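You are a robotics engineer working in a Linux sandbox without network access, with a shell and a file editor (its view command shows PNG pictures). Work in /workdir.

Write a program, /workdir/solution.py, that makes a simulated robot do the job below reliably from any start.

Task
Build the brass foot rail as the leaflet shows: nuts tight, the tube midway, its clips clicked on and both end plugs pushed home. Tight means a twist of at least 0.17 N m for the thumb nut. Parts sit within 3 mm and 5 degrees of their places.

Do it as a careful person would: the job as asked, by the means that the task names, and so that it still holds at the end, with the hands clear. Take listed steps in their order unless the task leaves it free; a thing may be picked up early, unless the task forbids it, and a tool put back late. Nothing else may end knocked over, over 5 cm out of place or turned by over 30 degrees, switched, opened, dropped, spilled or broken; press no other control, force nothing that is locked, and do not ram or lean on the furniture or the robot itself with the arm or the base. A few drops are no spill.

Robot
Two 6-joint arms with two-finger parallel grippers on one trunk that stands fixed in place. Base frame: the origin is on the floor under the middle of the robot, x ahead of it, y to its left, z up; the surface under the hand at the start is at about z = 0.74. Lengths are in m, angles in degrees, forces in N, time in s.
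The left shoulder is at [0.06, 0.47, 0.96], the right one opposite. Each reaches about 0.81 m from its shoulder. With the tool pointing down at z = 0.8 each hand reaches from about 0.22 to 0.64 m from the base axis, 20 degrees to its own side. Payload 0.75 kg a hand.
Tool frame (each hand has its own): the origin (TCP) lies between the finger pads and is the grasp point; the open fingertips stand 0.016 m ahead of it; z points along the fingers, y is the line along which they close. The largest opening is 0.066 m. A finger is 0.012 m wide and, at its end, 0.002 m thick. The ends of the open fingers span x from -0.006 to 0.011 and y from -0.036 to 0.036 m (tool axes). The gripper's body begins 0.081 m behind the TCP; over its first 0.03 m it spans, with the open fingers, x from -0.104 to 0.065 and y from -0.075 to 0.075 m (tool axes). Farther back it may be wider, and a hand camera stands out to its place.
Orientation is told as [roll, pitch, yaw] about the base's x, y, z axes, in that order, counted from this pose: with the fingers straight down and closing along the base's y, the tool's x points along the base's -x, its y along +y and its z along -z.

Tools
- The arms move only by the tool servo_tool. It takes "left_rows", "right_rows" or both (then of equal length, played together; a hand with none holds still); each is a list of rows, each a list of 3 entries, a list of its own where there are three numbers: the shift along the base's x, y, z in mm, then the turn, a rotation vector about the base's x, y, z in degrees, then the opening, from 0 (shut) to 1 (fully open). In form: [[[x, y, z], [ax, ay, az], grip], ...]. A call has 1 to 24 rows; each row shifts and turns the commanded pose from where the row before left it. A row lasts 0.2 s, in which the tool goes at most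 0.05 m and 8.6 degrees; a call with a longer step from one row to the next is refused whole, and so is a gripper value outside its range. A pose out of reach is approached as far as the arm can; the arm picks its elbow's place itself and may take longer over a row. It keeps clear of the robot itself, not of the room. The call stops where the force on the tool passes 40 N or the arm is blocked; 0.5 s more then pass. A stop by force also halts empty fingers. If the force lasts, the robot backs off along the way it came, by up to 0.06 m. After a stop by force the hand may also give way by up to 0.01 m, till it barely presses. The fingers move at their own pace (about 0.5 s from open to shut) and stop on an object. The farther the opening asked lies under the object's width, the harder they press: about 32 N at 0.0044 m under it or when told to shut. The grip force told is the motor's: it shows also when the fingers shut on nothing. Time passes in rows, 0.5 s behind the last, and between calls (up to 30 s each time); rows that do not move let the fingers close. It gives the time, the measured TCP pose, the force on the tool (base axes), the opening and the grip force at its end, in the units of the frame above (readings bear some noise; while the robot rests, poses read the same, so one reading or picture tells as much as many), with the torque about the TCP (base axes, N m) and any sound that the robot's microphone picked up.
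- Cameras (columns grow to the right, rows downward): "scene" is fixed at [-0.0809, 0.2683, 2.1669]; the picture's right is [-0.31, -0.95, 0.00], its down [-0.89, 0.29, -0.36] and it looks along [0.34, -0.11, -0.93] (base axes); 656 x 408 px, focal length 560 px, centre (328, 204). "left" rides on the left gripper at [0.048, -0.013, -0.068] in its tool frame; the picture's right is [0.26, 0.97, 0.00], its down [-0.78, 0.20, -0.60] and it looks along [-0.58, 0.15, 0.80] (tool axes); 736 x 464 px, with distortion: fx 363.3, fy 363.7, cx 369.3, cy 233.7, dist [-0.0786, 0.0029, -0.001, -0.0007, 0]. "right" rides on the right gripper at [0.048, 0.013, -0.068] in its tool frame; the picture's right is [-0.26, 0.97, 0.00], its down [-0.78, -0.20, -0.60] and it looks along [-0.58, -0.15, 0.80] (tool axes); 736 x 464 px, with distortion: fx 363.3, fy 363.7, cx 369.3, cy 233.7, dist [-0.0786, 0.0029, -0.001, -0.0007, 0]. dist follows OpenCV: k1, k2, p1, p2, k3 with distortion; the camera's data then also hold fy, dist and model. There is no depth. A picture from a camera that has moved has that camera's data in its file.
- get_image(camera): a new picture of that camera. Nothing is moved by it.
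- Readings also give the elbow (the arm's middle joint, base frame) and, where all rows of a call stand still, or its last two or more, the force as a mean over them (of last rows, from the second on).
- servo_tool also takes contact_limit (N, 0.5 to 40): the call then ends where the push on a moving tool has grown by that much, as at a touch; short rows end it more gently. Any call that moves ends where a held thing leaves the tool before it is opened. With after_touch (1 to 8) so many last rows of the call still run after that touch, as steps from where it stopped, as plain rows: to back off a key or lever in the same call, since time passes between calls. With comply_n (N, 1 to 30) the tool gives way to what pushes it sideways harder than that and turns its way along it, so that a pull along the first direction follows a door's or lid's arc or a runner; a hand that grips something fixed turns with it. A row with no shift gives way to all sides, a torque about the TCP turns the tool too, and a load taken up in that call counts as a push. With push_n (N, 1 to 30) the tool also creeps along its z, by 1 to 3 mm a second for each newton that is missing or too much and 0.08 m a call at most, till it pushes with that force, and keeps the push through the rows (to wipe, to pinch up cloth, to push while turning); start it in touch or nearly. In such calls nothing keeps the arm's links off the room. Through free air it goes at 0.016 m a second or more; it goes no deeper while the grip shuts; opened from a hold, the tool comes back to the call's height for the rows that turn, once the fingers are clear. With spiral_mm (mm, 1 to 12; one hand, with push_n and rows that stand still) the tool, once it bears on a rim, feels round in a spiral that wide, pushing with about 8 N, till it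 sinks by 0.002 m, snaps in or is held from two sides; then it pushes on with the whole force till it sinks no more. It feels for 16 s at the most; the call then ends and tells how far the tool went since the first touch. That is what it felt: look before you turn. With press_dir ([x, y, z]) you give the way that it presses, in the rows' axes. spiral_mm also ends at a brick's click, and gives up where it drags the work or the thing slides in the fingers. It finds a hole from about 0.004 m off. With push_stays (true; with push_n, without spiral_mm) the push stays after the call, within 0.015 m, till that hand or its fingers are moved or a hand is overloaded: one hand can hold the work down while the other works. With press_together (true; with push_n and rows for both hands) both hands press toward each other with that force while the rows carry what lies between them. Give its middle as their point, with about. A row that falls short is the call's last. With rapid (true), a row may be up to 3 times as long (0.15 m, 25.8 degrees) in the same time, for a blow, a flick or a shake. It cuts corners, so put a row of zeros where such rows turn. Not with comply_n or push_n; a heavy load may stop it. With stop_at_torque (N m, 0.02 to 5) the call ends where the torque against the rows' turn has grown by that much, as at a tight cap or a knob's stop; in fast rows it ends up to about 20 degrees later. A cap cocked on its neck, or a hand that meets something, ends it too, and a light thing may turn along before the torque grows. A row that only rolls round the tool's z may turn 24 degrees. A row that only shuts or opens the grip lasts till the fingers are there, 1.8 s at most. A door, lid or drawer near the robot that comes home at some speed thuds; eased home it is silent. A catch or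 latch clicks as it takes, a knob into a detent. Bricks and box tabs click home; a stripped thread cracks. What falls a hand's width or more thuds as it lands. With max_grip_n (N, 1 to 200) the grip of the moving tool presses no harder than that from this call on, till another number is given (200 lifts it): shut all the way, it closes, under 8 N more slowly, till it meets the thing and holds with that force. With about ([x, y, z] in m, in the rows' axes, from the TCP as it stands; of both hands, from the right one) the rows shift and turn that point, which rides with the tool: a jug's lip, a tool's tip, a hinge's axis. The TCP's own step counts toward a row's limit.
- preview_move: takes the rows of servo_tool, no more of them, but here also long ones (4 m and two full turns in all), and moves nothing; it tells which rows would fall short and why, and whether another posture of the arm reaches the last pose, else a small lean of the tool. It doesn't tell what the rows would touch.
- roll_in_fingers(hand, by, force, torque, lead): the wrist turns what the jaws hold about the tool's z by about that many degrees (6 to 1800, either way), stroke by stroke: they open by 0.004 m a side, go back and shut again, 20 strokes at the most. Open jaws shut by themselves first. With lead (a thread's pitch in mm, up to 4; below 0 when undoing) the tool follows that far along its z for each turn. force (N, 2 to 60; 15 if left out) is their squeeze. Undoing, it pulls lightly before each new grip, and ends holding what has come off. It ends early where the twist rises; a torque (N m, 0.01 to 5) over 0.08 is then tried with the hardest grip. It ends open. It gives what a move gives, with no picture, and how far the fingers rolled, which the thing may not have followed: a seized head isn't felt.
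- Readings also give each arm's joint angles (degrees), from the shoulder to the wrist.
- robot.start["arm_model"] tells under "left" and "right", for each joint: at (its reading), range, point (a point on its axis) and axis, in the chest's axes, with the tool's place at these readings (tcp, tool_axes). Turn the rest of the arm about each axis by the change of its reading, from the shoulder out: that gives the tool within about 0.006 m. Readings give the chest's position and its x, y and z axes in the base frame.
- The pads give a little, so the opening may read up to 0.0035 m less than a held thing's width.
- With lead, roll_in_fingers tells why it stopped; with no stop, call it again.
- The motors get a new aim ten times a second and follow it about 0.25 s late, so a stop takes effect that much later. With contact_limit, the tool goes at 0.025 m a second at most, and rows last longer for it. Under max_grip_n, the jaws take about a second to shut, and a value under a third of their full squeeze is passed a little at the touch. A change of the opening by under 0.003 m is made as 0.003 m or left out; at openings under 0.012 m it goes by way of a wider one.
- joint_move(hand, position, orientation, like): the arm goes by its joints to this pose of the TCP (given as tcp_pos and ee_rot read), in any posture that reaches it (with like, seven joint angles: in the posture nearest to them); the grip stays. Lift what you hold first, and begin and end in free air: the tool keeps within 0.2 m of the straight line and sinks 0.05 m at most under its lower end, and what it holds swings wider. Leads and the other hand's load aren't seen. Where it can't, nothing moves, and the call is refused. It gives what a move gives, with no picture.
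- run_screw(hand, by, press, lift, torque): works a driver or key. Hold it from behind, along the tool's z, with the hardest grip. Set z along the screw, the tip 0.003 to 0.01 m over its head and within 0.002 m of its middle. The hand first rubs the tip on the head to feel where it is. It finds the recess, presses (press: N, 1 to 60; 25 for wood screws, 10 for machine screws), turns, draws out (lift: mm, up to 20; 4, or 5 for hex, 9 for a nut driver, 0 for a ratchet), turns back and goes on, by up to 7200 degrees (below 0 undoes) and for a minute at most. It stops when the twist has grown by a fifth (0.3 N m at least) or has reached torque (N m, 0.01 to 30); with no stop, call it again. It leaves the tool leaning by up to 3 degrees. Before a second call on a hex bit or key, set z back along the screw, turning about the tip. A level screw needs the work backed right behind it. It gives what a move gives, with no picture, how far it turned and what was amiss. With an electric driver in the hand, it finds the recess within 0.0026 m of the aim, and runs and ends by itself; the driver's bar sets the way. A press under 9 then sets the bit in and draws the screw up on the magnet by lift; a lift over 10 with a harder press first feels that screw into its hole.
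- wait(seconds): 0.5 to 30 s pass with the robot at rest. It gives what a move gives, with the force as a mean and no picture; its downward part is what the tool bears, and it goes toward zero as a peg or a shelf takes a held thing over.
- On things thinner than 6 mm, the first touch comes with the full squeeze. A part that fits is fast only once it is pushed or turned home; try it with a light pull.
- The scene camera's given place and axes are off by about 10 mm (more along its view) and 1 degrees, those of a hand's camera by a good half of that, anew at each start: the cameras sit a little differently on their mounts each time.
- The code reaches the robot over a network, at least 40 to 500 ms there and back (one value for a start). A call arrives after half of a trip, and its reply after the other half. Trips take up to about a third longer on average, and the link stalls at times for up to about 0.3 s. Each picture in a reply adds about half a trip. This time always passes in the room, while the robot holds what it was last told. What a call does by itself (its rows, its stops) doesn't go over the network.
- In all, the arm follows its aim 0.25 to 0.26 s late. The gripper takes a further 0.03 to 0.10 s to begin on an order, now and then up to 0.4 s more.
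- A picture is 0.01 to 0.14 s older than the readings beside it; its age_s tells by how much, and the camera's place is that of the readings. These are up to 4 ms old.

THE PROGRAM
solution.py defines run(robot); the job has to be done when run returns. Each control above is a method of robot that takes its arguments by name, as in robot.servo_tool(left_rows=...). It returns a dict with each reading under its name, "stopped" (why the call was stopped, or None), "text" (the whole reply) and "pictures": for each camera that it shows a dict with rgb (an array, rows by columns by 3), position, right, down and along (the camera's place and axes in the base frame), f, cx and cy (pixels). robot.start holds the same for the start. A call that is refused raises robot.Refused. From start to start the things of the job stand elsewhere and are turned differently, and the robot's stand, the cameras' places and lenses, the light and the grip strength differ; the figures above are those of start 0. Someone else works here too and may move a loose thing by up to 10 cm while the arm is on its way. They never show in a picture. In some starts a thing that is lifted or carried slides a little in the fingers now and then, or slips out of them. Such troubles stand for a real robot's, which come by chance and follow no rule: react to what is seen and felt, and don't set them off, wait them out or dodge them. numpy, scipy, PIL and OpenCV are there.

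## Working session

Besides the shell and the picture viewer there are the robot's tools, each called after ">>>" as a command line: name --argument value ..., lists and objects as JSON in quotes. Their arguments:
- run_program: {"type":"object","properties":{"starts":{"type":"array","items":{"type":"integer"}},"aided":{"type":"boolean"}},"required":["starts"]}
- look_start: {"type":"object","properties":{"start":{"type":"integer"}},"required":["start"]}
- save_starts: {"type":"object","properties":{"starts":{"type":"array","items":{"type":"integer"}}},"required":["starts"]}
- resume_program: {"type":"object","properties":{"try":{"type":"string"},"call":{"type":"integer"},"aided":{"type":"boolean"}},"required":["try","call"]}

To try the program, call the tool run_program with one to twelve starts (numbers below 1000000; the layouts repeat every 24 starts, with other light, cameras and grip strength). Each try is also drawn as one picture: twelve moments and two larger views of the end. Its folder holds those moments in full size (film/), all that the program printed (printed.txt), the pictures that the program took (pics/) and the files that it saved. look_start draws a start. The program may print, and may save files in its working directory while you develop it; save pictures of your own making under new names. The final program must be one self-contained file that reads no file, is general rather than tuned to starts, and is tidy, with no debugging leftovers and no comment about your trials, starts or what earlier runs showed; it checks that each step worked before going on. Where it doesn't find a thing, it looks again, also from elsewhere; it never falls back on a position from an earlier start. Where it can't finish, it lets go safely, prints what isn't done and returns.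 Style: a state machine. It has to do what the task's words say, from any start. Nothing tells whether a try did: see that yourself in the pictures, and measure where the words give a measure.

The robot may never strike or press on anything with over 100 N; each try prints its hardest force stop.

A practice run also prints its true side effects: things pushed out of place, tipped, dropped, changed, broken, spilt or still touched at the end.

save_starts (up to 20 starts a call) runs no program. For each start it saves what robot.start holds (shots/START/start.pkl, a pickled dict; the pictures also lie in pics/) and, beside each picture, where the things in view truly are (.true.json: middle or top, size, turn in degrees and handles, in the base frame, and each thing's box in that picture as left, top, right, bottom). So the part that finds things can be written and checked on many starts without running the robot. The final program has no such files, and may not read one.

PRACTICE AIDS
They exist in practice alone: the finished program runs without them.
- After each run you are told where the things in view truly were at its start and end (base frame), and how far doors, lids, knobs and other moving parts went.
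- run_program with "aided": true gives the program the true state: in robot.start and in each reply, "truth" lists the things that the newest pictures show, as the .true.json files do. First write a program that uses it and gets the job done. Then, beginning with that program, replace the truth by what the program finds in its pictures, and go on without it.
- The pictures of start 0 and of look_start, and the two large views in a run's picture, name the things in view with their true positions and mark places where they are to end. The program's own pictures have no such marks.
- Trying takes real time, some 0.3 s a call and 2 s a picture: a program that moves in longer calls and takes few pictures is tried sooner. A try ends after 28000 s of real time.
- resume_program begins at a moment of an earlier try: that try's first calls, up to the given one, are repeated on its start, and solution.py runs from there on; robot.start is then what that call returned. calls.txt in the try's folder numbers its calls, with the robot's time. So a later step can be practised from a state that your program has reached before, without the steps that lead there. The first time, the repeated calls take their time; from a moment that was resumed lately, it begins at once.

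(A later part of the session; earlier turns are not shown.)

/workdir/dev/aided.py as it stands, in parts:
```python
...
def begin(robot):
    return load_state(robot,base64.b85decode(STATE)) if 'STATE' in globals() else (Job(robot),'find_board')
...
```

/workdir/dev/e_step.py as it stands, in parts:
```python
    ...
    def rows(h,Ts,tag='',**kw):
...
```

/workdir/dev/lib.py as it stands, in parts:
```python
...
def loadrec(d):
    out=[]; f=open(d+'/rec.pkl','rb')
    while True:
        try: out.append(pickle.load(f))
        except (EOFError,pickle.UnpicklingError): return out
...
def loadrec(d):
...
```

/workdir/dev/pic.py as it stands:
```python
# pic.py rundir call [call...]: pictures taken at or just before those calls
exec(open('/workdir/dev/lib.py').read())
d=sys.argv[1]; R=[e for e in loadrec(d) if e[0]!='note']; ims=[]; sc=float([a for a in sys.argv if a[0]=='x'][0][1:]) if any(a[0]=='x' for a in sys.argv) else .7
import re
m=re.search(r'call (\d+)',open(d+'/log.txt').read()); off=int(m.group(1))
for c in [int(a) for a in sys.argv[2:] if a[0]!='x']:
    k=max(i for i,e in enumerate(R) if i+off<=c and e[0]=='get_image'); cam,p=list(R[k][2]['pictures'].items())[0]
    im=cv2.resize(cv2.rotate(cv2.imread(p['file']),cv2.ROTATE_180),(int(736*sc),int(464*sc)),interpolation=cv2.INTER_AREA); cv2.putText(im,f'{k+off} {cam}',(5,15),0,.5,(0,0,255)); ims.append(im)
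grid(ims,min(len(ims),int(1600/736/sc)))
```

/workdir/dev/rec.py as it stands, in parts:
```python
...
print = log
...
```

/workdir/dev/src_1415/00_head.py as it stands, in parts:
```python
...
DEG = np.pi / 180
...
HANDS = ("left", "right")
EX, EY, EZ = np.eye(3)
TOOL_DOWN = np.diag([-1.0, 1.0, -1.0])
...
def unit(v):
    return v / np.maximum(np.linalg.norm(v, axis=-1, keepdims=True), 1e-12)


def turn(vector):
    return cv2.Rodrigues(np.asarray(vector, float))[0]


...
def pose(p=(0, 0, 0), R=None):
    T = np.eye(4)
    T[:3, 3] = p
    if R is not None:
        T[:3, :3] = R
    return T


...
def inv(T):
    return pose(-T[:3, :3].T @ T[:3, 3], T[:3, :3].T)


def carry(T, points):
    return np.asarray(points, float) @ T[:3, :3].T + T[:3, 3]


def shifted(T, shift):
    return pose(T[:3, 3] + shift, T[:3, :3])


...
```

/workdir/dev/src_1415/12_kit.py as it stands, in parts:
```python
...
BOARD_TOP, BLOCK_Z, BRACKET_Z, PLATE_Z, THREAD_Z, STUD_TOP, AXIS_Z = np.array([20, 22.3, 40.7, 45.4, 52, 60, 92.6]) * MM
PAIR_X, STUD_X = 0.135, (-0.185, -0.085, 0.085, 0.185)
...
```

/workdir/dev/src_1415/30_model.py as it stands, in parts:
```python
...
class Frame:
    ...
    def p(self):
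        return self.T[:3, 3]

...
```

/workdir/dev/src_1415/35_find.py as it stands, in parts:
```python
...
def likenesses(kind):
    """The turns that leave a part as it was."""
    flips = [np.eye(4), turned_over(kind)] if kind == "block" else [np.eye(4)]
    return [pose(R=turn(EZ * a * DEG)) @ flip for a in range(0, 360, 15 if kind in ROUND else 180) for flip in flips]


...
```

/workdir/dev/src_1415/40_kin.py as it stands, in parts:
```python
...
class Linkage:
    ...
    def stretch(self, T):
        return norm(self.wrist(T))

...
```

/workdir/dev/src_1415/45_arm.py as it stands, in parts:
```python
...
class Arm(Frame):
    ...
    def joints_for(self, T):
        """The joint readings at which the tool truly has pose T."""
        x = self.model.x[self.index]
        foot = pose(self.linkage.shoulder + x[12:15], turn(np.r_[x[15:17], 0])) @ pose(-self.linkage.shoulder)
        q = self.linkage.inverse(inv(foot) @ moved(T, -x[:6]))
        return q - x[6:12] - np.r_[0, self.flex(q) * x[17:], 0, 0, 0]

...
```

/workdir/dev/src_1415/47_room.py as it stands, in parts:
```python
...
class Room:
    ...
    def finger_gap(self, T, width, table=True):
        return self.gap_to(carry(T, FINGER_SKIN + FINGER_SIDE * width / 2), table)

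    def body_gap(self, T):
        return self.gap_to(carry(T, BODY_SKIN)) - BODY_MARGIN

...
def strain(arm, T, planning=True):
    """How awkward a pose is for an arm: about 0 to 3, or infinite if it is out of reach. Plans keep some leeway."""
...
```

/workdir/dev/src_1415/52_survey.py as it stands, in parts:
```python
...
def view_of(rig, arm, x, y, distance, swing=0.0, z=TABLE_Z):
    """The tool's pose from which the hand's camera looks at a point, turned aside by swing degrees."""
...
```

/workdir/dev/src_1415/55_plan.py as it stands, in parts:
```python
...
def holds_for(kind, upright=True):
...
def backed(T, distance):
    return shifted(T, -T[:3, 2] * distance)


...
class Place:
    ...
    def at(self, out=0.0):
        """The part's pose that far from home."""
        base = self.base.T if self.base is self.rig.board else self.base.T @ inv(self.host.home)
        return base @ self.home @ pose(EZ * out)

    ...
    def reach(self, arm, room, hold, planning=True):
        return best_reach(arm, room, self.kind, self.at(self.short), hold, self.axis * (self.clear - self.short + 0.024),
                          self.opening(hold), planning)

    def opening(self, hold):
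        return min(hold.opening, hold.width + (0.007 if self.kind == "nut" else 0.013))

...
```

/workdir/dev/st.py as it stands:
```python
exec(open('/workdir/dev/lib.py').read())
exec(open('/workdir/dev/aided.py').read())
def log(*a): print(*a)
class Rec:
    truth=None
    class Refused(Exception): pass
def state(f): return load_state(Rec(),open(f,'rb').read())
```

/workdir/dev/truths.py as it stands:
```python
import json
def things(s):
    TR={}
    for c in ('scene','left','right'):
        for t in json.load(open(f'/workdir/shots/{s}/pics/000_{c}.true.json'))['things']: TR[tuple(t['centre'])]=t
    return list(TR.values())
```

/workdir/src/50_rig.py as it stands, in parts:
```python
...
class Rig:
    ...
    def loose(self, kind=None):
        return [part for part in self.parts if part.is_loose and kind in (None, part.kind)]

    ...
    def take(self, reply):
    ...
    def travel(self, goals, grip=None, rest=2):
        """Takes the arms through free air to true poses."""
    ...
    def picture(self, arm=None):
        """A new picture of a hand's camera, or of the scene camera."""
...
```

```bash
cd /workdir && grep -v "trial\|option" runs/043_start211/log.txt | cut -c1-200 | sed -n 1,110p; echo ......; grep -v "trial\|option" runs/043_start209/log.txt | cut -c1-200 | sed -n 38,75p
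```

```text
== find_board  call 0 clock 0 cpu 1 n 62
fingers left [0.83 0.71] [ 1.43 -3.61  2.07 -0.05  0.12 -0.35]
fingers right [0.71 0.81] [-5.07  0.36  6.52 -0.33 -0.07 -0.12]
  sweep 0.62
  big board 0.73 [ 0.61 -0.04  0.74] 90
  sweep 0.55
  big tube 0.55 [ 0.43 -0.04  0.75] 90
  sweep 0.63
  big leaflet 0.71 [0.85 0.05 0.74] 101
  new block 1 0.78 [627.75 289.4  749.07] [-0. -0.  1.] [([0.623, 0.303, 0.749], -104.0, 0, [0.74, 0.759])]
  new nut 1 0.74 [534.07 123.03 746.02] [-0.  0.  1.] [([0.534, 0.075, 0.746], -150.0, 0, [0.74, 0.752]), ([0.531, 0.136, 0.746], -153.0, 0, [0.74, 0.752])]
  new nut 1 0.76 [537.38  61.45 746.02] [-0.  0.  1.] [([0.534, 0.075, 0.746], -150.0, 0, [0.74, 0.752])]
  new clip 1 0.68 [537.76 188.39 757.15] [-0.  0.  1.] [([0.534, 0.202, 0.757], -52.0, 0, [0.74, 0.774])]
  new plug 1 0.7 [ 756.81 -234.98  762.49] [-0. -0.  1.] [([0.755, -0.224, 0.762], 75.0, 0, [0.74, 0.785])]
  new nut 1 0.77 [ 665.56 -289.62  746.02] [-0. -0.  1.] [([0.663, -0.279, 0.746], -46.0, 0, [0.74, 0.752])]
  new bracket 1 0.74 [ 532.67 -377.64  766.  ] [-0.  0.  1.] [([0.529, -0.367, 0.766], -7.0, 0, [0.74, 0.792])]
  new plug 1 0.77 [ 588.93 -451.77  762.5 ] [-0.  0.  1.] [([0.589, -0.441, 0.762], -164.0, 0, [0.74, 0.785])]
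  new nut 1 0.54 [382.16 122.5  746.02] [0. 0. 1.] [([0.378, 0.131, 0.746], 5.0, 0, [0.74, 0.752])]
  new clip 1 0.72 [507.53 391.15 757.15] [-0. -0.  1.] [([0.501, 0.399, 0.757], 41.0, 0, [0.74, 0.774])]
  new block 1 0.79 [396.01 358.88 749.06] [-0.  0.  1.] [([0.39, 0.366, 0.749], -95.0, 0, [0.74, 0.759])]
  new bracket 1 0.76 [ 413.41 -435.58  766.  ] [-0.  0.  1.] [([0.414, -0.427, 0.766], 90.0, 0, [0.74, 0.792])]
== find_parts  call 21 clock 30 cpu 9 n 158
== clear  call 21 clock 30 cpu 9 n 158
clearing Leg plug [ 0.76 -0.24  0.74] right 6.6
  approach plug right 0.68 [-0.17  0.23 -0.02 -0.   -0.   -0.  ]
  at [ 0.19  0.42  0.83  0.24  0.02 -0.1 ]
  width 0.0363 [ 0.57  0.47  1.17  0.08 -0.07 -0.14]
  hold plug 0.57 [ 0.32 -0.12  0.26 -0.08 -0.18 -0.07] width 0.0363
  hold plug 0.64 [ 0.14  0.08 -0.29 -0.02 -0.07 -0.02] width 0.0362
  put down [-1.38 -2.6  -0.83 -0.52  0.2   0.67]
== find_parts  call 38 clock 68 cpu 14 n 158
== clear  call 38 clock 68 cpu 14 n 158
== fetch block0 call 38 clock 68 cpu 16 n 158
leg block [0.4  0.36 0.74] left 0 50 5.6 [0.35 0.03 0.74]
  approach block left 0.78 [-0.36 -0.17  0.07  0.   -0.01 -0.16]
  at [ 0.    0.19  0.79  0.09 -0.06  0.24]
  width 0.049 [-0.37 -0.1   0.91  0.01 -0.07 -0.15]
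  hold block 0.72 [-0.42  0.15 -0.65  0.15  0.04  0.06] width 0.049
  hold block 0.66 [ 0.06 -0.03 -0.11  0.02  0.12  0.01] width 0.049
  put down [-1.16  2.38 -0.05  0.31  0.25  0.09]
== fetch block0 call 57 clock 113 cpu 25 n 164
leg block [0.35 0.03 0.74] right 33 50 3.1 None
  approach block right 0.8 [ 0.76 -0.15  0.    0.    0.    0.22]
  at [ 0.5  -0.77  0.71  0.16 -0.13 -0.3 ]
  width 0.0492 [ 0.74  0.11  0.91 -0.05 -0.04 -0.22]
  hold block 0.56 [ 0.59 -0.1   0.25  0.11 -0.12 -0.2 ] width 0.0492
== insert block0 call 66 clock 130 cpu 26 n 164
  hold block 0.65 [-2.54  0.07  4.1  -0.4  -0.04  0.06] width 0.049
  hold block 0.62 [ 0.01  0.02 -0.01 -0.12  0.02 -0.07] width 0.049
  settled [ 0.35  0.42 40.7   0.15 -0.06  0.15]
  entered [-1.31 -0.3  25.25 -0.28  0.05 -0.24]
  hold block 0.63 [-0.01  0.02 -0.04 -0.08  0.02 -0.05] width 0.049
  miss [-0.85  0.64 25.43] 0.35835298668499915 want 29.699999999999996
  home [ 0.16 -0.21 -0.02 -0.62 -0.18  0.19]
  check block [('board', 0.67), ('block', 0.6)] [ 0.11 -0.53  0.05] 0.33429189926840436
== fetch block1 call 77 clock 148 cpu 27 n 164
fetch: no block can be picked up
== recover block1 call 77 clock 148 cpu 29 n 164
== find_parts block1 call 77 clock 148 cpu 29 n 164
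  new block 3 0.68 [629.17 293.36 749.08] [-0. -0.  1.] [([0.623, 0.303, 0.749], -104.0, 0, [0.74, 0.759])]
== clear block1 call 85 clock 168 cpu 32 n 176
== fetch block1 call 85 clock 168 cpu 35 n 176
leg block [0.63 0.29 0.74] left 0 52 9.4 [0.48 0.3  0.74]
  approach block left 0.83 [-0.   -0.28  0.02 -0.    0.   -0.1 ]
  at [ 0.47 -0.25  0.48 -0.06 -0.05 -0.16]
  width 0.0492 [ 0.47 -0.25  0.29 -0.06 -0.05 -0.16]
  hold block 0.72 [-0.32  0.08 -0.52  0.17 -0.25  0.07] width 0.0492
  put down [-2.17  1.27  0.51  0.18  0.44 -0.03]
== find_parts block1 call 101 clock 204 cpu 37 n 176
search ['block']
  new block 1 0.77 [476.43 301.64 749.06] [-0. -0.  1.] [([0.471, 0.31, 0.749], 166.0, 0, [0.74, 0.759])]
== clear block1 call 103 clock 206 cpu 38 n 176
== fetch block1 call 103 clock 206 cpu 40 n 176
leg block [0.48 0.3  0.74] left 0 52 3.8 [0.48 0.3  0.74]
  approach block left 0.76 [-0.02 -0.18  0.02  0.    0.   -0.07]
  at [ 0.37 -0.24  0.77 -0.03  0.09  0.08]
  width 0.0492 [ 0.53 -0.44  1.06  0.06  0.06 -0.03]
  hold block 0.73 [-0.03  0.13 -0.39  0.03 -0.11  0.06] width 0.0492
  put down [ 0.34  0.49  0.6  -0.05 -0.24 -0.13]
== find_parts block1 call 117 clock 235 cpu 44 n 176
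search ['block']
  new block 1 0.77 [478.82 300.55 749.07] [-0. -0.  1.] [([0.473, 0.309, 0.749], 166.0, 0, [0.74, 0.759])]
== clear block1 call 119 clock 237 cpu 45 n 176
== fetch block1 call 119 clock 237 cpu 47 n 176
leg block [0.48 0.3  0.74] left 0 51 3.8 [0.48 0.3  0.74]
  approach block left 0.78 [ 0.05 -0.03  0.02  0.    0.   -0.05]
  at [-0.08  0.23  0.17  0.05 -0.01 -0.06]
  width 0.0492 [-0.06  0.25 -0.01 -0.05  0.01 -0.05]
  hold block 0.73 [-0.01  0.14 -0.26  0.01  0.03  0.02] width 0.0492
  put down [-1.06  0.31  0.23  0.09  0.21 -0.01]
== find_parts block1 call 131 clock 262 cpu 50 n 176
search ['block']
  new block 1 0.76 [477.45 300.82 749.07] [-0. -0.  1.] [([0.471, 0.309, 0.749], 166.0, 0, [0.74, 0.759])]
== clear block1 call 133 clock 264 cpu 51 n 176
== fetch block1 call 133 clock 264 cpu 53 n 176
leg block [0.48 0.3  0.74] left 0 51 3.8 [0.48 0.3  0.74]
  approach block left 0.79 [ 0.03 -0.13  0.02  0.    0.   -0.03]
  at [-0.14 -0.08  0.34 -0.24  0.08  0.14]
  width 0.0492 [ 0.03 -0.17  0.44 -0.17 -0.04  0.04]
  hold block 0.73 [-0.01  0.14 -0.22 -0.1   0.01  0.04] width 0.0492
  put down [-0.38  0.45  0.26  0.08 -0.21 -0.12]
== find_parts block1 call 146 clock 290 cpu 57 n 176
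search ['block']
  new block 1 0.76 [478.41 300.79 749.07] [-0. -0.  1.] [([0.472, 0.309, 0.749], 166.0, 0, [0.74, 0.759])]
== clear block1 call 148 clock 292 cpu 57 n 176
== fetch block1 call 148 clock 292 cpu 59 n 176
leg block [0.48 0.3  0.74] left 0 51 3.8 [0.48 0.3  0.74]
  approach block left 0.77 [-0.02 -0.07  0.02  0.    0.   -0.05]
  at [-0.92 -0.61 -0.46  0.07  0.13  0.14]
  width 0.049 [-0.79 -0.6  -0.64 -0.02  0.13 -0.06]
......
  hold block 0.7 [ 0.72 -0.19 -0.2   0.3  -0.1  -0.36] width 0.0493
== insert block0 call 45 clock 73 cpu 19 n 158
  hold block 0.49 [-3.03  0.03  2.48  0.01 -5.3   0.4 ] width 0.049
  hold block 0.46 [-0.01  0.03 -0.    0.    0.06 -0.04] width 0.049
  settled [ 0.37 -0.13 40.12  0.07  0.36  0.24]
  entered [-0.29  0.77 27.59  0.28  0.35  0.24]
  hold block 0.45 [ 0.1  -0.02  0.02  0.1   0.18 -0.04] width 0.049
  miss [ 1.11  0.6  26.45] 0.6544802646799917 want 29.699999999999996
  home [ 0.88  0.13  0.11  0.15 -0.24 -0.28]
  STOP stopped in row 5 (left hand): the force on the tool passed its limit at 42 N (the readings are from after the stop); the commanded pose is now the measured one
insert: the arm was stopped (stopped in row 5 (left hand): the force on the tool passed its limit at 42 N (the readings are from after the stop); the commanded pose is now the measured one)
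== recover block0 call 57 clock 94 cpu 20 n 158
  STOP stopped in row 4 (left hand): the force on the tool passed its limit at 48 N (the readings are from after the stop); the commanded pose is now the measured one
recover: the arm was stopped (stopped in row 4 (left hand): the force on the tool passed its limit at 48 N (the readings are from after the stop); the commanded pose is now the measured one)
== recover block0 call 58 clock 95 cpu 20 n 158
  STOP stopped in row 4 (left hand): the force on the tool passed its limit at 57 N (the readings are from after the stop); the commanded pose is now the measured one
recover: the arm was stopped (stopped in row 4 (left hand): the force on the tool passed its limit at 57 N (the readings are from after the stop); the commanded pose is now the measured one)
== recover block0 call 59 clock 96 cpu 20 n 158
  STOP stopped in row 4 (left hand): the force on the tool passed its limit at 40 N (the readings are from after the stop); the commanded pose is now the measured one
recover: the arm was stopped (stopped in row 4 (left hand): the force on the tool passed its limit at 40 N (the readings are from after the stop); the commanded pose is now the measured one)
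== recover block0 call 60 clock 98 cpu 20 n 158
== find_parts block0 call 60 clock 98 cpu 20 n 158
== clear block0 call 60 clock 98 cpu 20 n 158
== fetch block1 call 60 clock 98 cpu 23 n 158
leg block [0.57 0.37 0.74] left 0 50 0.5 None
  approach block left 0.8 [-0.08 -0.2  -0.    0.    0.   -0.14]
  at [-0.76 -0.17  0.64 -0.02  0.1  -0.01]
  width 0.049 [-0.86  0.03 -0.35  0.03  0.01 -0.  ]
  hold block 0.71 [ 0.27  0.09 -0.14  0.19  0.07 -0.09] width 0.049
== insert block1 call 72 clock 118 cpu 25 n 158
  hold block 0.66 [ 0.02 -0.01 -0.08  0.    0.03 -0.02] width 0.049
  hold block 0.43 [-0.   -0.01 -0.03 -0.    0.01 -0.01] width 0.049
  settled [ 0.32 -0.04 40.71  0.04  0.17 -0.  ]
  entered [-0.51  1.09 27.75  0.36  0.35 -0.09]
  hold block 0.59 [-0.01 -0.01 -0.01  0.    0.01 -0.01] width 0.049
  miss [ 0.61  0.65 27.53] 0.5069855505929117 want 29.699999999999996
  home [-0.52  1.67  0.08  0.25  0.22 -0.04]
  check block [('board', 0.75), ('block', 0.65)] [ 0.66  0.6  -0.01] 0.1848000067833768
```

```bash
cd /workdir && cat > dev/t69.py <<'E'
exec(open('/workdir/dev/st.py').read())
job,st=state('runs/043_start211/state_77.pkl'); rig=job.rig; place=job.place
print(place.at()[:3,3],[(p.kind,p.p) for p in rig.loose()])
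room=rig.room()
for arm in rig.arms:
    for hold in holds_for('block'):
        c=place.reach(arm,room,hold)[0]
        sts=[(round(strain(arm,place.at()@l@hold.tool),1),round(arm.linkage.stretch(place.at()@l@hold.tool),3)) for l in likenesses('block') if (place.at()@l@hold.tool)[2,2]<.5]
        if min(s[0] for s in sts)<9: 
            T=[place.at()@l@hold.tool for l in likenesses('block') if (place.at()@l@hold.tool)[2,2]<.5][int(np.argmin([s[0] for s in sts]))]
            print(arm.name,hold.lean,(hold.tool[:3,3]*1e3).round(),round(c,1),sts,[ (round(strain(arm,n),1)) for n in (shifted(T,EZ*(place.clear+.024)),backed(T,.055))],round(room.finger_gap(T,place.opening(hold),False)*1e3,1),round(room.body_gap(T)*1e3,1))
E
OMP_NUM_THREADS=1 python3 dev/t69.py; grep -v "trial\|option" runs/043_start209/log.txt | cut -c1-200 | sed -n 30,40p; sed -n 54,62p runs/043_start209/calls.txt | cut -c1-400; python3 dev/pic.py runs/043_start209 44 47 49 54 62 x.7
```

```text
[0.61 0.09 0.76] [('tube', array([ 0.43, -0.04,  0.75])), ('block', array([0.63, 0.29, 0.74])), ('nut', array([0.53, 0.13, 0.74])), ('nut', array([0.54, 0.07, 0.74])), ('clip', array([0.54, 0.19, 0.74])), ('plug', array([ 0.49, -0.45,  0.74])), ('nut', array([ 0.66, -0.29,  0.74])), ('bracket', array([ 0.53, -0.38,  0.74])), ('plug', array([ 0.59, -0.45,  0.74])), ('nut', array([0.38, 0.12, 0.74])), ('clip', array([0.51, 0.39, 0.74])), ('bracket', array([ 0.41, -0.44,  0.74]))]
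  put down [-1.65 -0.78 -0.82 -0.09  0.37 -0.08]
== find_parts  call 38 clock 59 cpu 15 n 158
== clear  call 38 clock 59 cpu 15 n 158
== fetch block0 call 38 clock 59 cpu 18 n 158
leg block [0.34 0.49 0.74] left 40 50 6.0 None
  approach block left 0.77 [-0.09 -1.18  0.01  0.    0.   -0.16]
  at [ 0.08 -0.55  0.05 -0.35  0.17  0.07]
  width 0.0493 [-0.33 -1.15 -0.44 -0.2   0.06  0.  ]
  hold block 0.7 [ 0.72 -0.19 -0.2   0.3  -0.1  -0.36] width 0.0493
== insert block0 call 45 clock 73 cpu 19 n 158
  hold block 0.49 [-3.03  0.03  2.48  0.01 -5.3   0.4 ] width 0.049
54 88.6 s get_image
55 90.8 s servo_tool
56 92.0 s servo_tool
57 93.5 s servo_tool
58 94.8 s servo_tool
59 96.2 s servo_tool
60 97.5 s servo_tool
61 101.6 s joint_move
62 107.4 s servo_tool
```

View /workdir/v/a.png

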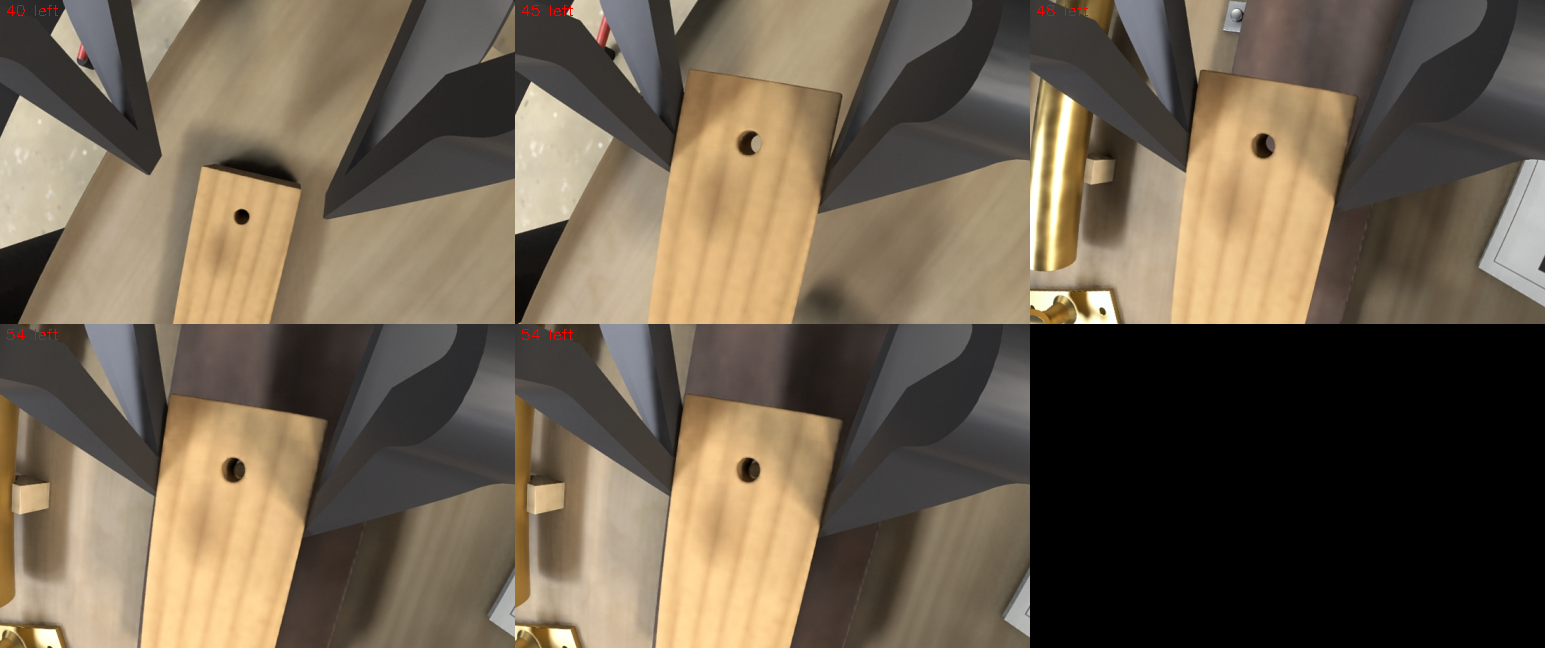

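```bash
cd /workdir && cat > dev/t69.py <<'E'
exec(open('/workdir/dev/st.py').read())
for f in ['runs/043_start211/state_77.pkl']+glob.glob('runs/043_start202/state_2?.pkl')[:1]+glob.glob('runs/037_start115/state_2?.pkl')[:1]:
  job,st=state(f); rig=job.rig; place=job.places[1]; print(f,place.at()[:3,3]*1e3)
  room=rig.room()
  for arm in rig.arms:
    print(arm.name,rig.model.x[arm.index[6:12]]/DEG,rig.model.x[arm.index[12:15]]*1e3)
    out=[]
    for hold in holds_for('block'):
        for l in likenesses('block'):
            T=place.at()@l@hold.tool
            if T[2,2]<.5:
                q=arm.joints_for(T); spare=np.minimum(q-arm.linkage.LOW,arm.linkage.HIGH-q)/DEG
                out.append((-spare.min(),hold.lean,(hold.tool[:3,3]*1e3).round(),round(arm.linkage.stretch(T),3),q/DEG,strain(arm,T),strain(arm,T,False),strain(arm,shifted(T,EZ*.06),False)))
    for o in sorted(out,key=lambda o:o[0])[:4]: print('  ',*o)
E
OMP_NUM_THREADS=1 python3 dev/t69.py; python3 - <<'E'
exec(open('/workdir/dev/lib.py').read())
R=[e for e in loadrec('runs/043_start209') if e[0]!='note']
for i in range(53,62):
    n,a,r=R[i]; rows=a.get('left_rows',[])
    print(i,n,len(rows),np.round(np.sum([x[0] for x in rows],0),1) if rows else '',[round(x[2],2) for x in rows[:1]],r.get('left_tcp_pos'),r.get('left_ee_rot'),r.get('left_wrist_force'),r.get('left_wrist_torque'),r.get('left_gripper_width'),r.get('left_grasp_force'),r.get('left_joint angles'))
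print(R[57][2]['text'][:900])
E
```

```text
runs/043_start211/state_77.pkl [614.43  94.88 762.56]
left [ 0.67 -0.15  0.2  -3.49 -1.89  0.38] [ 0.95 -2.58  1.05]
   0.29098591421625497 -46 [-44.   0.  19.] 0.588 [-19.05  79.79  28.9  -45.77  66.27  91.42] inf 1.5853198604673588 0.6345229999471508
   0.37865542515501266 46 [49.  0. 14.] 0.587 [-18.63  79.88  29.65 -46.07  66.02 -87.59] inf 1.561269732548192 0.5853612472349603
   0.37879312183453134 40 [48.  0. 15.] 0.591 [-20.1   79.88  26.61 -38.39  67.19 -93.91] inf 1.779022554103727 0.9028684498002042
   0.5547531046781297 -40 [-43.   0.  19.] 0.593 [-20.55  80.05  25.44 -38.07  67.65  85.  ] inf 2.019060338642253 1.2082532717583214
right [-1.65 -0.16 -0.27  3.92  1.41 -0.32] [ 2.25 -8.41 -1.89]
   19.664452354014646 -51 [35.  0. 18.] 0.712 [ 41.07  94.25   0.34  41.04  55.69 -65.17] inf inf inf
   19.66483304852677 51 [-31.   0.  13.] 0.71 [ 40.82  94.67   0.34  41.32  55.58 114.27] inf inf inf
   19.665606733163134 -51 [15.  0. 18.] 0.699 [ 39.82  94.32   0.33  41.54  56.53 -66.28] inf inf inf
   19.66600522806533 51 [-11.   0.  13.] 0.697 [ 39.56  94.74   0.33  41.82  56.42 113.15] inf inf inf
runs/043_start202/state_21.pkl [616.62 103.99 762.53]
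left [-0.33  0.37  0.09  0.85 -1.48  0.67] [ 2.13 -0.32  2.48]
   -0.8718522710691 40 [48.  0. 15.] 0.589 [-18.5   78.63  28.88 -43.35  65.99 -93.18] 1.3580683443232422 1.3580683443232422 0.6220057622659154
   -0.8592706473718544 -46 [-44.   0.  19.] 0.586 [-17.45  78.64  30.98 -50.75  65.26  92.2 ] 1.2734829412220594 1.2734829412220594 0.46735195747935443
   -0.7526412002337938 -40 [-43.   0.  19.] 0.59 [-18.96  78.75  27.81 -43.03  66.41  85.76] 1.4272790685076129 1.4272790685076129 0.698058434964816
   -0.7372315076118554 46 [49.  0. 14.] 0.585 [-17.04  78.76  31.67 -51.04  65.04 -86.83] 1.2592629409016824 1.2592629409016824 0.430796091204585
right [-0.98  0.03 -0.33  3.45  1.19 -2.78] [ 8.39 -5.1   0.97]
   19.659679662026193 -51 [35.  0. 18.] 0.72 [ 40.91  94.28   0.34  41.61  55.72 -62.92] inf inf inf
   19.659722306040635 51 [-31.   0.  13.] 0.718 [ 40.66  94.69   0.34  41.89  55.61 116.52] inf inf inf
   19.659807111868126 -51 [15.  0. 18.] 0.708 [ 39.65  94.35   0.34  42.11  56.56 -64.02] inf inf inf
   19.659851742710657 51 [-11.   0.  13.] 0.706 [ 39.4   94.77   0.34  42.39  56.45 115.41] inf inf inf
runs/037_start115/state_21.pkl [618.49 105.17 762.4 ]
left [ 0.94 -0.02 -0.19 -3.53 -1.61  0.38] [3.06 5.2  1.3 ]
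   0.034078842772060226 -46 [-44.   0.  19.] 0.588 [-19.07  79.53  29.4  -45.72  65.84  91.43] inf 1.5074553611070578 0.5868526407193514
   0.12068615367820164 46 [49.  0. 14.] 0.587 [-18.65  79.62  30.15 -46.01  65.59 -87.58] inf 1.4839248150744422 0.5400553157909482
   0.1231568000869555 40 [48.  0. 15.] 0.591 [-20.12  79.62  27.12 -38.32  66.76 -93.93] inf 1.6615365182215733 0.80978117836531
   0.30006967477962365 -40 [-43.   0.  19.] 0.592 [-20.57  79.8   25.94 -37.99  67.21  84.98] inf 1.861902771700355 1.0567633571289017
right [-1.38 -0.07  0.04  3.94  0.99 -0.38] [ 9.34 -1.59  1.03]
   20.00747583611749 -51 [35.  0. 18.] 0.722 [ 41.13  94.51  -0.01  41.22  55.91 -65.43] inf inf inf
   20.007663331534708 51 [-31.   0.  13.] 0.72 [ 40.88  94.92  -0.01  41.5   55.8  114.01] inf inf inf
   20.008032150475806 -51 [15.  0. 18.] 0.71 [ 39.88  94.58  -0.01  41.72  56.75 -66.53] inf inf inf
   20.00822834906803 51 [-11.   0.  13.] 0.708 [ 39.62  95.    -0.01  42.    56.64 112.9 ] inf inf inf
53 servo_tool 7 [ -5.6   0.6 -29.4] [0.0] [0.5089, -0.0157, 0.8026] [-1.4, 44.4, 86.8] [-9.4, 7.2, 3.6] [-0.06, -0.03, 0.16] 0.049 33.0 [37.4, 60.4, 0.0, 51.3, 48.0, 49.5, 98.5]
54 get_image 0  [] None None None None None None None
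55 servo_tool 6 [  4.8  -0.6 -25.3] [0.0] [0.5103, -0.0167, 0.7757] [-2.2, 44.5, 85.4] [-12.8, 8.8, 6.3] [0.13, -0.11, 0.14] 0.049 32.9 [37.4, 64.1, 0.0, 49.4, 49.3, 48.6, 95.6]
56 servo_tool 2 [0. 0. 0.] [0.95] [0.5104, -0.0165, 0.775] [-2.4, 44.4, 85.2] [-5.7, 3.8, 2.9] [-0.07, 0.2, 0.07] 0.0632 0.0 [37.4, 64.2, 0.0, 49.3, 49.1, 48.5, 95.6]
57 servo_tool 7 [ 0.7 40.2 49.1] [0.95] [0.502, -0.0105, 0.7888] [-3.2, 45.0, 83.8] [-8.6, 5.2, 1.8] [-0.22, -0.06, 0.11] 0.0636 1.7 [37.3, 60.0, 0.0, 55.4, 51.3, 47.6, 92.0]
58 servo_tool 6 [ 0.8 39.1 38. ] [0.95] [0.5017, -0.0106, 0.7942] [-5.0, 45.7, 82.5] [-9.7, 7.0, 2.0] [-0.1, -0.17, 0.14] 0.0636 1.8 [37.3, 58.7, 0.0, 57.3, 52.9, 46.2, 89.7]
59 servo_tool 6 [ 0.  39.6 37.4] [0.95] [0.5006, -0.0107, 0.7996] [-7.5, 46.8, 80.9] [-0.5, -1.8, -2.0] [-0.43, -0.13, -0.02] 0.0643 2.4 [37.3, 57.2, 0.0, 60.2, 55.6, 44.2, 86.1]
60 servo_tool 6 [-1.1 40.3 36.5] [0.95] [0.5017, -0.0061, 0.8056] [-7.9, 46.8, 80.1] [-9.3, 8.4, 3.1] [0.1, -0.06, -0.19] 0.0632 0.0 [36.8, 56.1, 0.0, 61.0, 55.6, 44.8, 85.3]
61 joint_move 0  [] [0.5005, -0.0072, 0.8054] [-7.7, 46.8, 80.1] [-1.5, 0.2, -1.2] [-0.05, -0.03, 0.07] 0.0632 0.0 [36.9, 56.2, 0.0, 60.8, 55.6, 45.0, 85.4]
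clock: 93.5
left_tcp_pos: [0.502, -0.0105, 0.7888]
left_ee_rot: [-3.2, 45.0, 83.8]
left_wrist_force: [-8.6, 5.2, 1.8]
left_wrist_torque: [-0.22, -0.06, 0.11]
left_gripper_width: 0.0636
left_grasp_force: 1.7
left_joint angles: [37.3, 60.0, 0.0, 55.4, 51.3, 47.6, 92.0]
left_elbow: [0.2902, 0.2951, 1.0587]
right_tcp_pos: [0.2519, -0.4341, 1.0386]
right_ee_rot: [2.3, 1.2, -18.4]
right_wrist_force: [0.7, 0.4, -0.5]
right_wrist_torque: [-0.02, 0.01, -0.02]
right_gripper_width: 0.066
right_grasp_force: 0.1
right_joint angles: [8.0, -31.2, 0.0, 123.0, 2.6, 88.4, 26.4]
right_elbow: [-0.0441, -0.4849, 1.2469]
left joints allow a turn about the tool's z of: [260.0, -80.0]
chest position: [0.0002, 0.0001, 0.9601]
chest axes: [[1.0, 0.0001, -0.0001], [-0.0001, 1.0, 0.0], [0.0001, 0.0, 1.0]]
stops so far: 1, the hardest at 42 N
stopped in row 5 (left hand): the force on the tool passed its limit at 42
```

```bash
cd /workdir && cat > dev/t70.py <<'E'
exec(open('/workdir/dev/st.py').read())
job,st=state('runs/043_start209/state_57.pkl'); rig=job.rig; arm=rig.left
R=[e for e in loadrec('runs/043_start209') if e[0]!='note']
print('board',rig.board.p*1e3)
for i in range(55,61):
    rig.take(R[i][2]); T=arm.T; B=inv(rig.board.T)@T
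    studs=carry(inv(T)@rig.board.T,[(x,0,STUD_TOP) for x in STUD_X])*1e3
    print(i,'tool in board',B[:3,3]*1e3,'body',round(rig.room().body_gap(T)*1e3+7,1),'fing',round(rig.room().finger_gap(T,arm.width)*1e3,1),'studs in tool',studs[1:].round().tolist())
E
OMP_NUM_THREADS=1 python3 dev/t70.py; cat > dev/e24.py <<'E'
def run(robot):
    job,state=begin(robot); rig=job.rig; rig.take(robot.start)
    rig.picture(); rig.picture(rig.left)
    arm=rig.right
    for x,y,sw,d,z in ((.5,.05,0,.3,.8),(.5,.1,-60,.28,.8)):
        for lean in (50,):
            target=np.array([x,y,z]); 
            for yaw in (75,45) :
                R=turn(EZ*yaw*DEG)@TOOL_DOWN@turn(EY*35*DEG)
                T=pose(target-R@(unit(arm.mount[:3,:3]@[0,-.25,1])*.33+arm.mount[:3,3]),R); log(T[:3,3],strain(arm,T))
        break
    for T in [view_of(rig,arm,.48,.06,.36,s,.8) for s in (0,40)]:
        if T is not None: rig.travel({arm:T}); rig.picture(arm)
E
ls runs/043_start209/film | head -14
```

```text
board [518.8   65.79 740.18]
55 tool in board [-86.3   -1.11  36.01] body 2.4 fing -1.7 studs in tool [[16.0, 1.0, -18.0], [-104.0, 3.0, -138.0], [-175.0, 4.0, -209.0]]
56 tool in board [-86.09  -1.2   35.31] body 1.9 fing 3.5 studs in tool [[17.0, 1.0, -18.0], [-104.0, 3.0, -138.0], [-174.0, 5.0, -209.0]]
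57 tool in board [-80.13   7.09  49.12] body 6.3 fing -0.7 studs in tool [[11.0, -7.0, -4.0], [-108.0, -3.0, -126.0], [-178.0, -0.0, -197.0]]
58 tool in board [-80.2    7.34  54.55] body 7.8 fing 3.6 studs in tool [[7.0, -8.0, -0.0], [-110.0, -3.0, -123.0], [-179.0, -0.0, -196.0]]
59 tool in board [-80.24   8.36  59.96] body 8.4 fing 10.1 studs in tool [[3.0, -8.0, 4.0], [-112.0, -5.0, -122.0], [-179.0, -3.0, -196.0]]
60 tool in board [-75.65   7.26  66.  ] body 10.5 fing 16.3 studs in tool [[1.0, -7.0, 11.0], [-113.0, -2.0, -115.0], [-180.0, 1.0, -189.0]]
00_0s.png
01_40s.png
02_91s.png
03_128s.png
04_203s.png
05_292s.png
06_454s.png
07_628s.png
08_780s.png
09_916s.png
10_1130s.png
11_1313s.png
```

```bash
cd /workdir && python3 -c "
import cv2
im=cv2.imread('runs/043_start209/film/02_91s.png'); print(im.shape)
cv2.imwrite('v/a.png',cv2.resize(im,None,fx=1400/im.shape[1],fy=1400/im.shape[1],interpolation=cv2.INTER_CUBIC))"
```

```text
(400, 640, 3)
```

View /workdir/v/a.png

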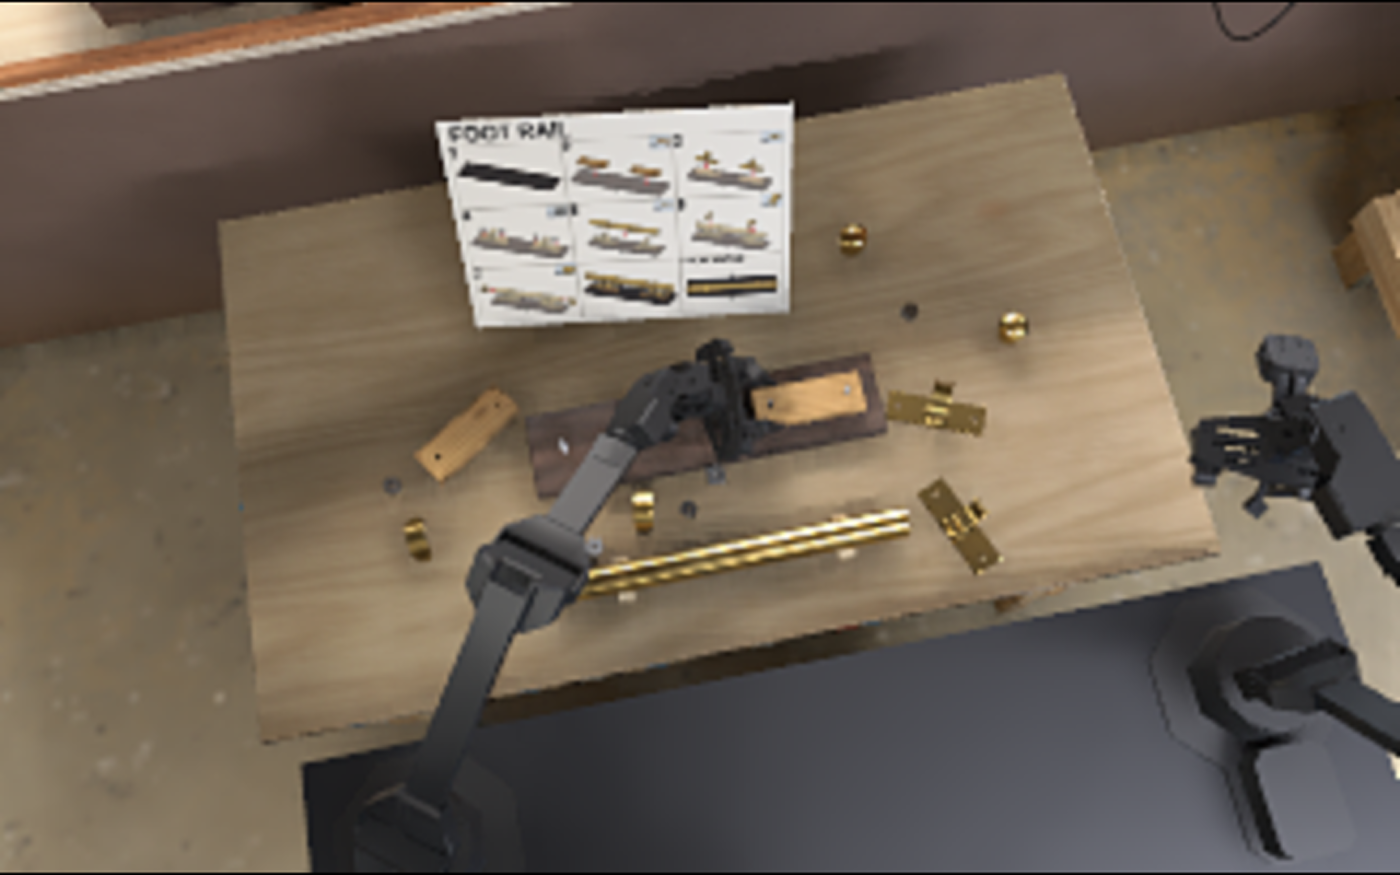

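```bash
cd /workdir && python3 - <<'E'
exec(open('/workdir/dev/lib.py').read())
R=loadrec('runs/043_start211'); m=R[0][2]['arm_model']['left']; print(m['at'],m['range'])
for d in sorted(glob.glob('runs/043_start*')+glob.glob('runs/037_start*')):
    R=loadrec(d); mx=[max((e[2].get(h+'_joint angles') or [0,0])[1] for e in R if e[0]!='note') for h in HANDS]
    print(d[5:],mx,end='; ')
E
echo; cat dev/t30.py dev/fake.py
```

```text
[51.37, 14.62, 0.0, 72.54, -0.03, 94.17, 51.22] [[-175.0, 175.0], [-104.0, 70.0], [0.0, 0.0], [2.0, 178.0], [-175.0, 175.0], [-105.0, 126.0], [-175.0, 175.0]]
037_start100 [68.0, 65.5]; 037_start101 [67.7, 66.1]; 037_start106 [67.5, 67.0]; 037_start113 [64.9, 66.9]; 037_start115 [68.7, 67.3]; 037_start116 [65.6, 60.0]; 037_start117 [68.2, 60.2]; 037_start118 [65.7, 61.0]; 037_start119 [66.9, 67.0]; 037_start120 [65.0, 62.8]; 037_start121 [60.7, 64.4]; 037_start122 [66.1, 64.6]; 043_start200 [67.3, 59.1]; 043_start201 [65.6, 61.6]; 043_start202 [67.8, 67.0]; 043_start203 [64.4, 62.3]; 043_start204 [63.6, 65.0]; 043_start205 [66.5, 66.4]; 043_start206 [65.5, 60.3]; 043_start207 [65.5, 63.6]; 043_start208 [65.8, 59.9]; 043_start209 [64.2, 66.6]; 043_start210 [61.3, 63.7]; 043_start211 [67.7, 67.3]; 
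exec(open('/workdir/dev/fake.py').read())
for s in map(int,sys.argv[1:]):
    rig=fake_rig(s); out=f'{s:2d} ({rig.board.p[0]:.2f},{rig.board.p[1]:+.2f})'; t0=time.time(); places=lay_out(rig)
    for i in range(8):
        m=plan_clearing(rig,places)
        if m is None: break
        if isinstance(m,Drag): out+=f' [DRAG {m.part.kind} {((m.end[:2,3]-m.part.p[:2])*1e3).round()} {m.cost:.1f}]'; m.part.put(m.end,[0]*6)
        else: out+=f' [MOVE {m.part.kind} {m.hold.lean}/{m.cost-3:.1f}]'; m.part.put(m.rest,[0]*6)
    for place in places:
        if place.kind=='tube': part=rig.loose('tube')[0]
        else:
            out+=' '+place.kind[:2]+':'
            for i in range(4):
                leg=plan_leg(rig,place)
                if leg is None: out+='NONE'; part=(rig.loose(place.kind)+[None])[0]; break
                out+=f'{leg.arm.name[0]}{leg.hold.lean}/{leg.cost:.0f}'; part=leg.part
                if leg.rest is None: break
                out+='>'; part.put(leg.rest,[0]*6)
        if part: part.put(place.home,[0]*6,rig.board); place.part=part
    print(out,f't{time.time()-t0:.0f}',flush=True)
# a kinematic stand-in (no pictures) for the planner
exec(open('/workdir/dev/lib.py').read()); exec(open('/workdir/dev/truths.py').read()); U=np.repeat([MM,DEG],3)
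log=print
def fake_rig(s,leaf=None):
    class R: pass
    r=R(); r.start=pickle.load(open(f'/workdir/shots/{s}/start.pkl','rb')); rig=Rig(r)
    for t in things(s):
        if t['name'] in KIND:
            p=Part(rig.model,KIND[t['name']]); p.put(truepose(t),[0]*6); rig.parts.append(p)
    tube=[p for p in rig.parts if p.kind=='tube'][0]; tube.put(flat_pose(*tube.p,np.pi/2),[0]*6)
    rig.board=b=Part(rig.model,'board'); b.put(flat_pose(tube.p[0]+.18,tube.p[1],TABLE_Z,np.pi/2),[0]*6); rig.parts.append(b)
    p=Part(rig.model,'tube rests'); p.put(flat_pose(*tube.p[:2],TABLE_Z,np.pi/2),[0]*6); rig.obstacles.append(p)
    for t in things(s):
        if t['name']=='leaflet':
            p=Part(rig.model,'leaflet'); p.put(flat_pose(*t['centre'][:2],TABLE_Z,t['yaw']*DEG+np.pi),[0]*6); rig.obstacles.append(p)
    return rig
```

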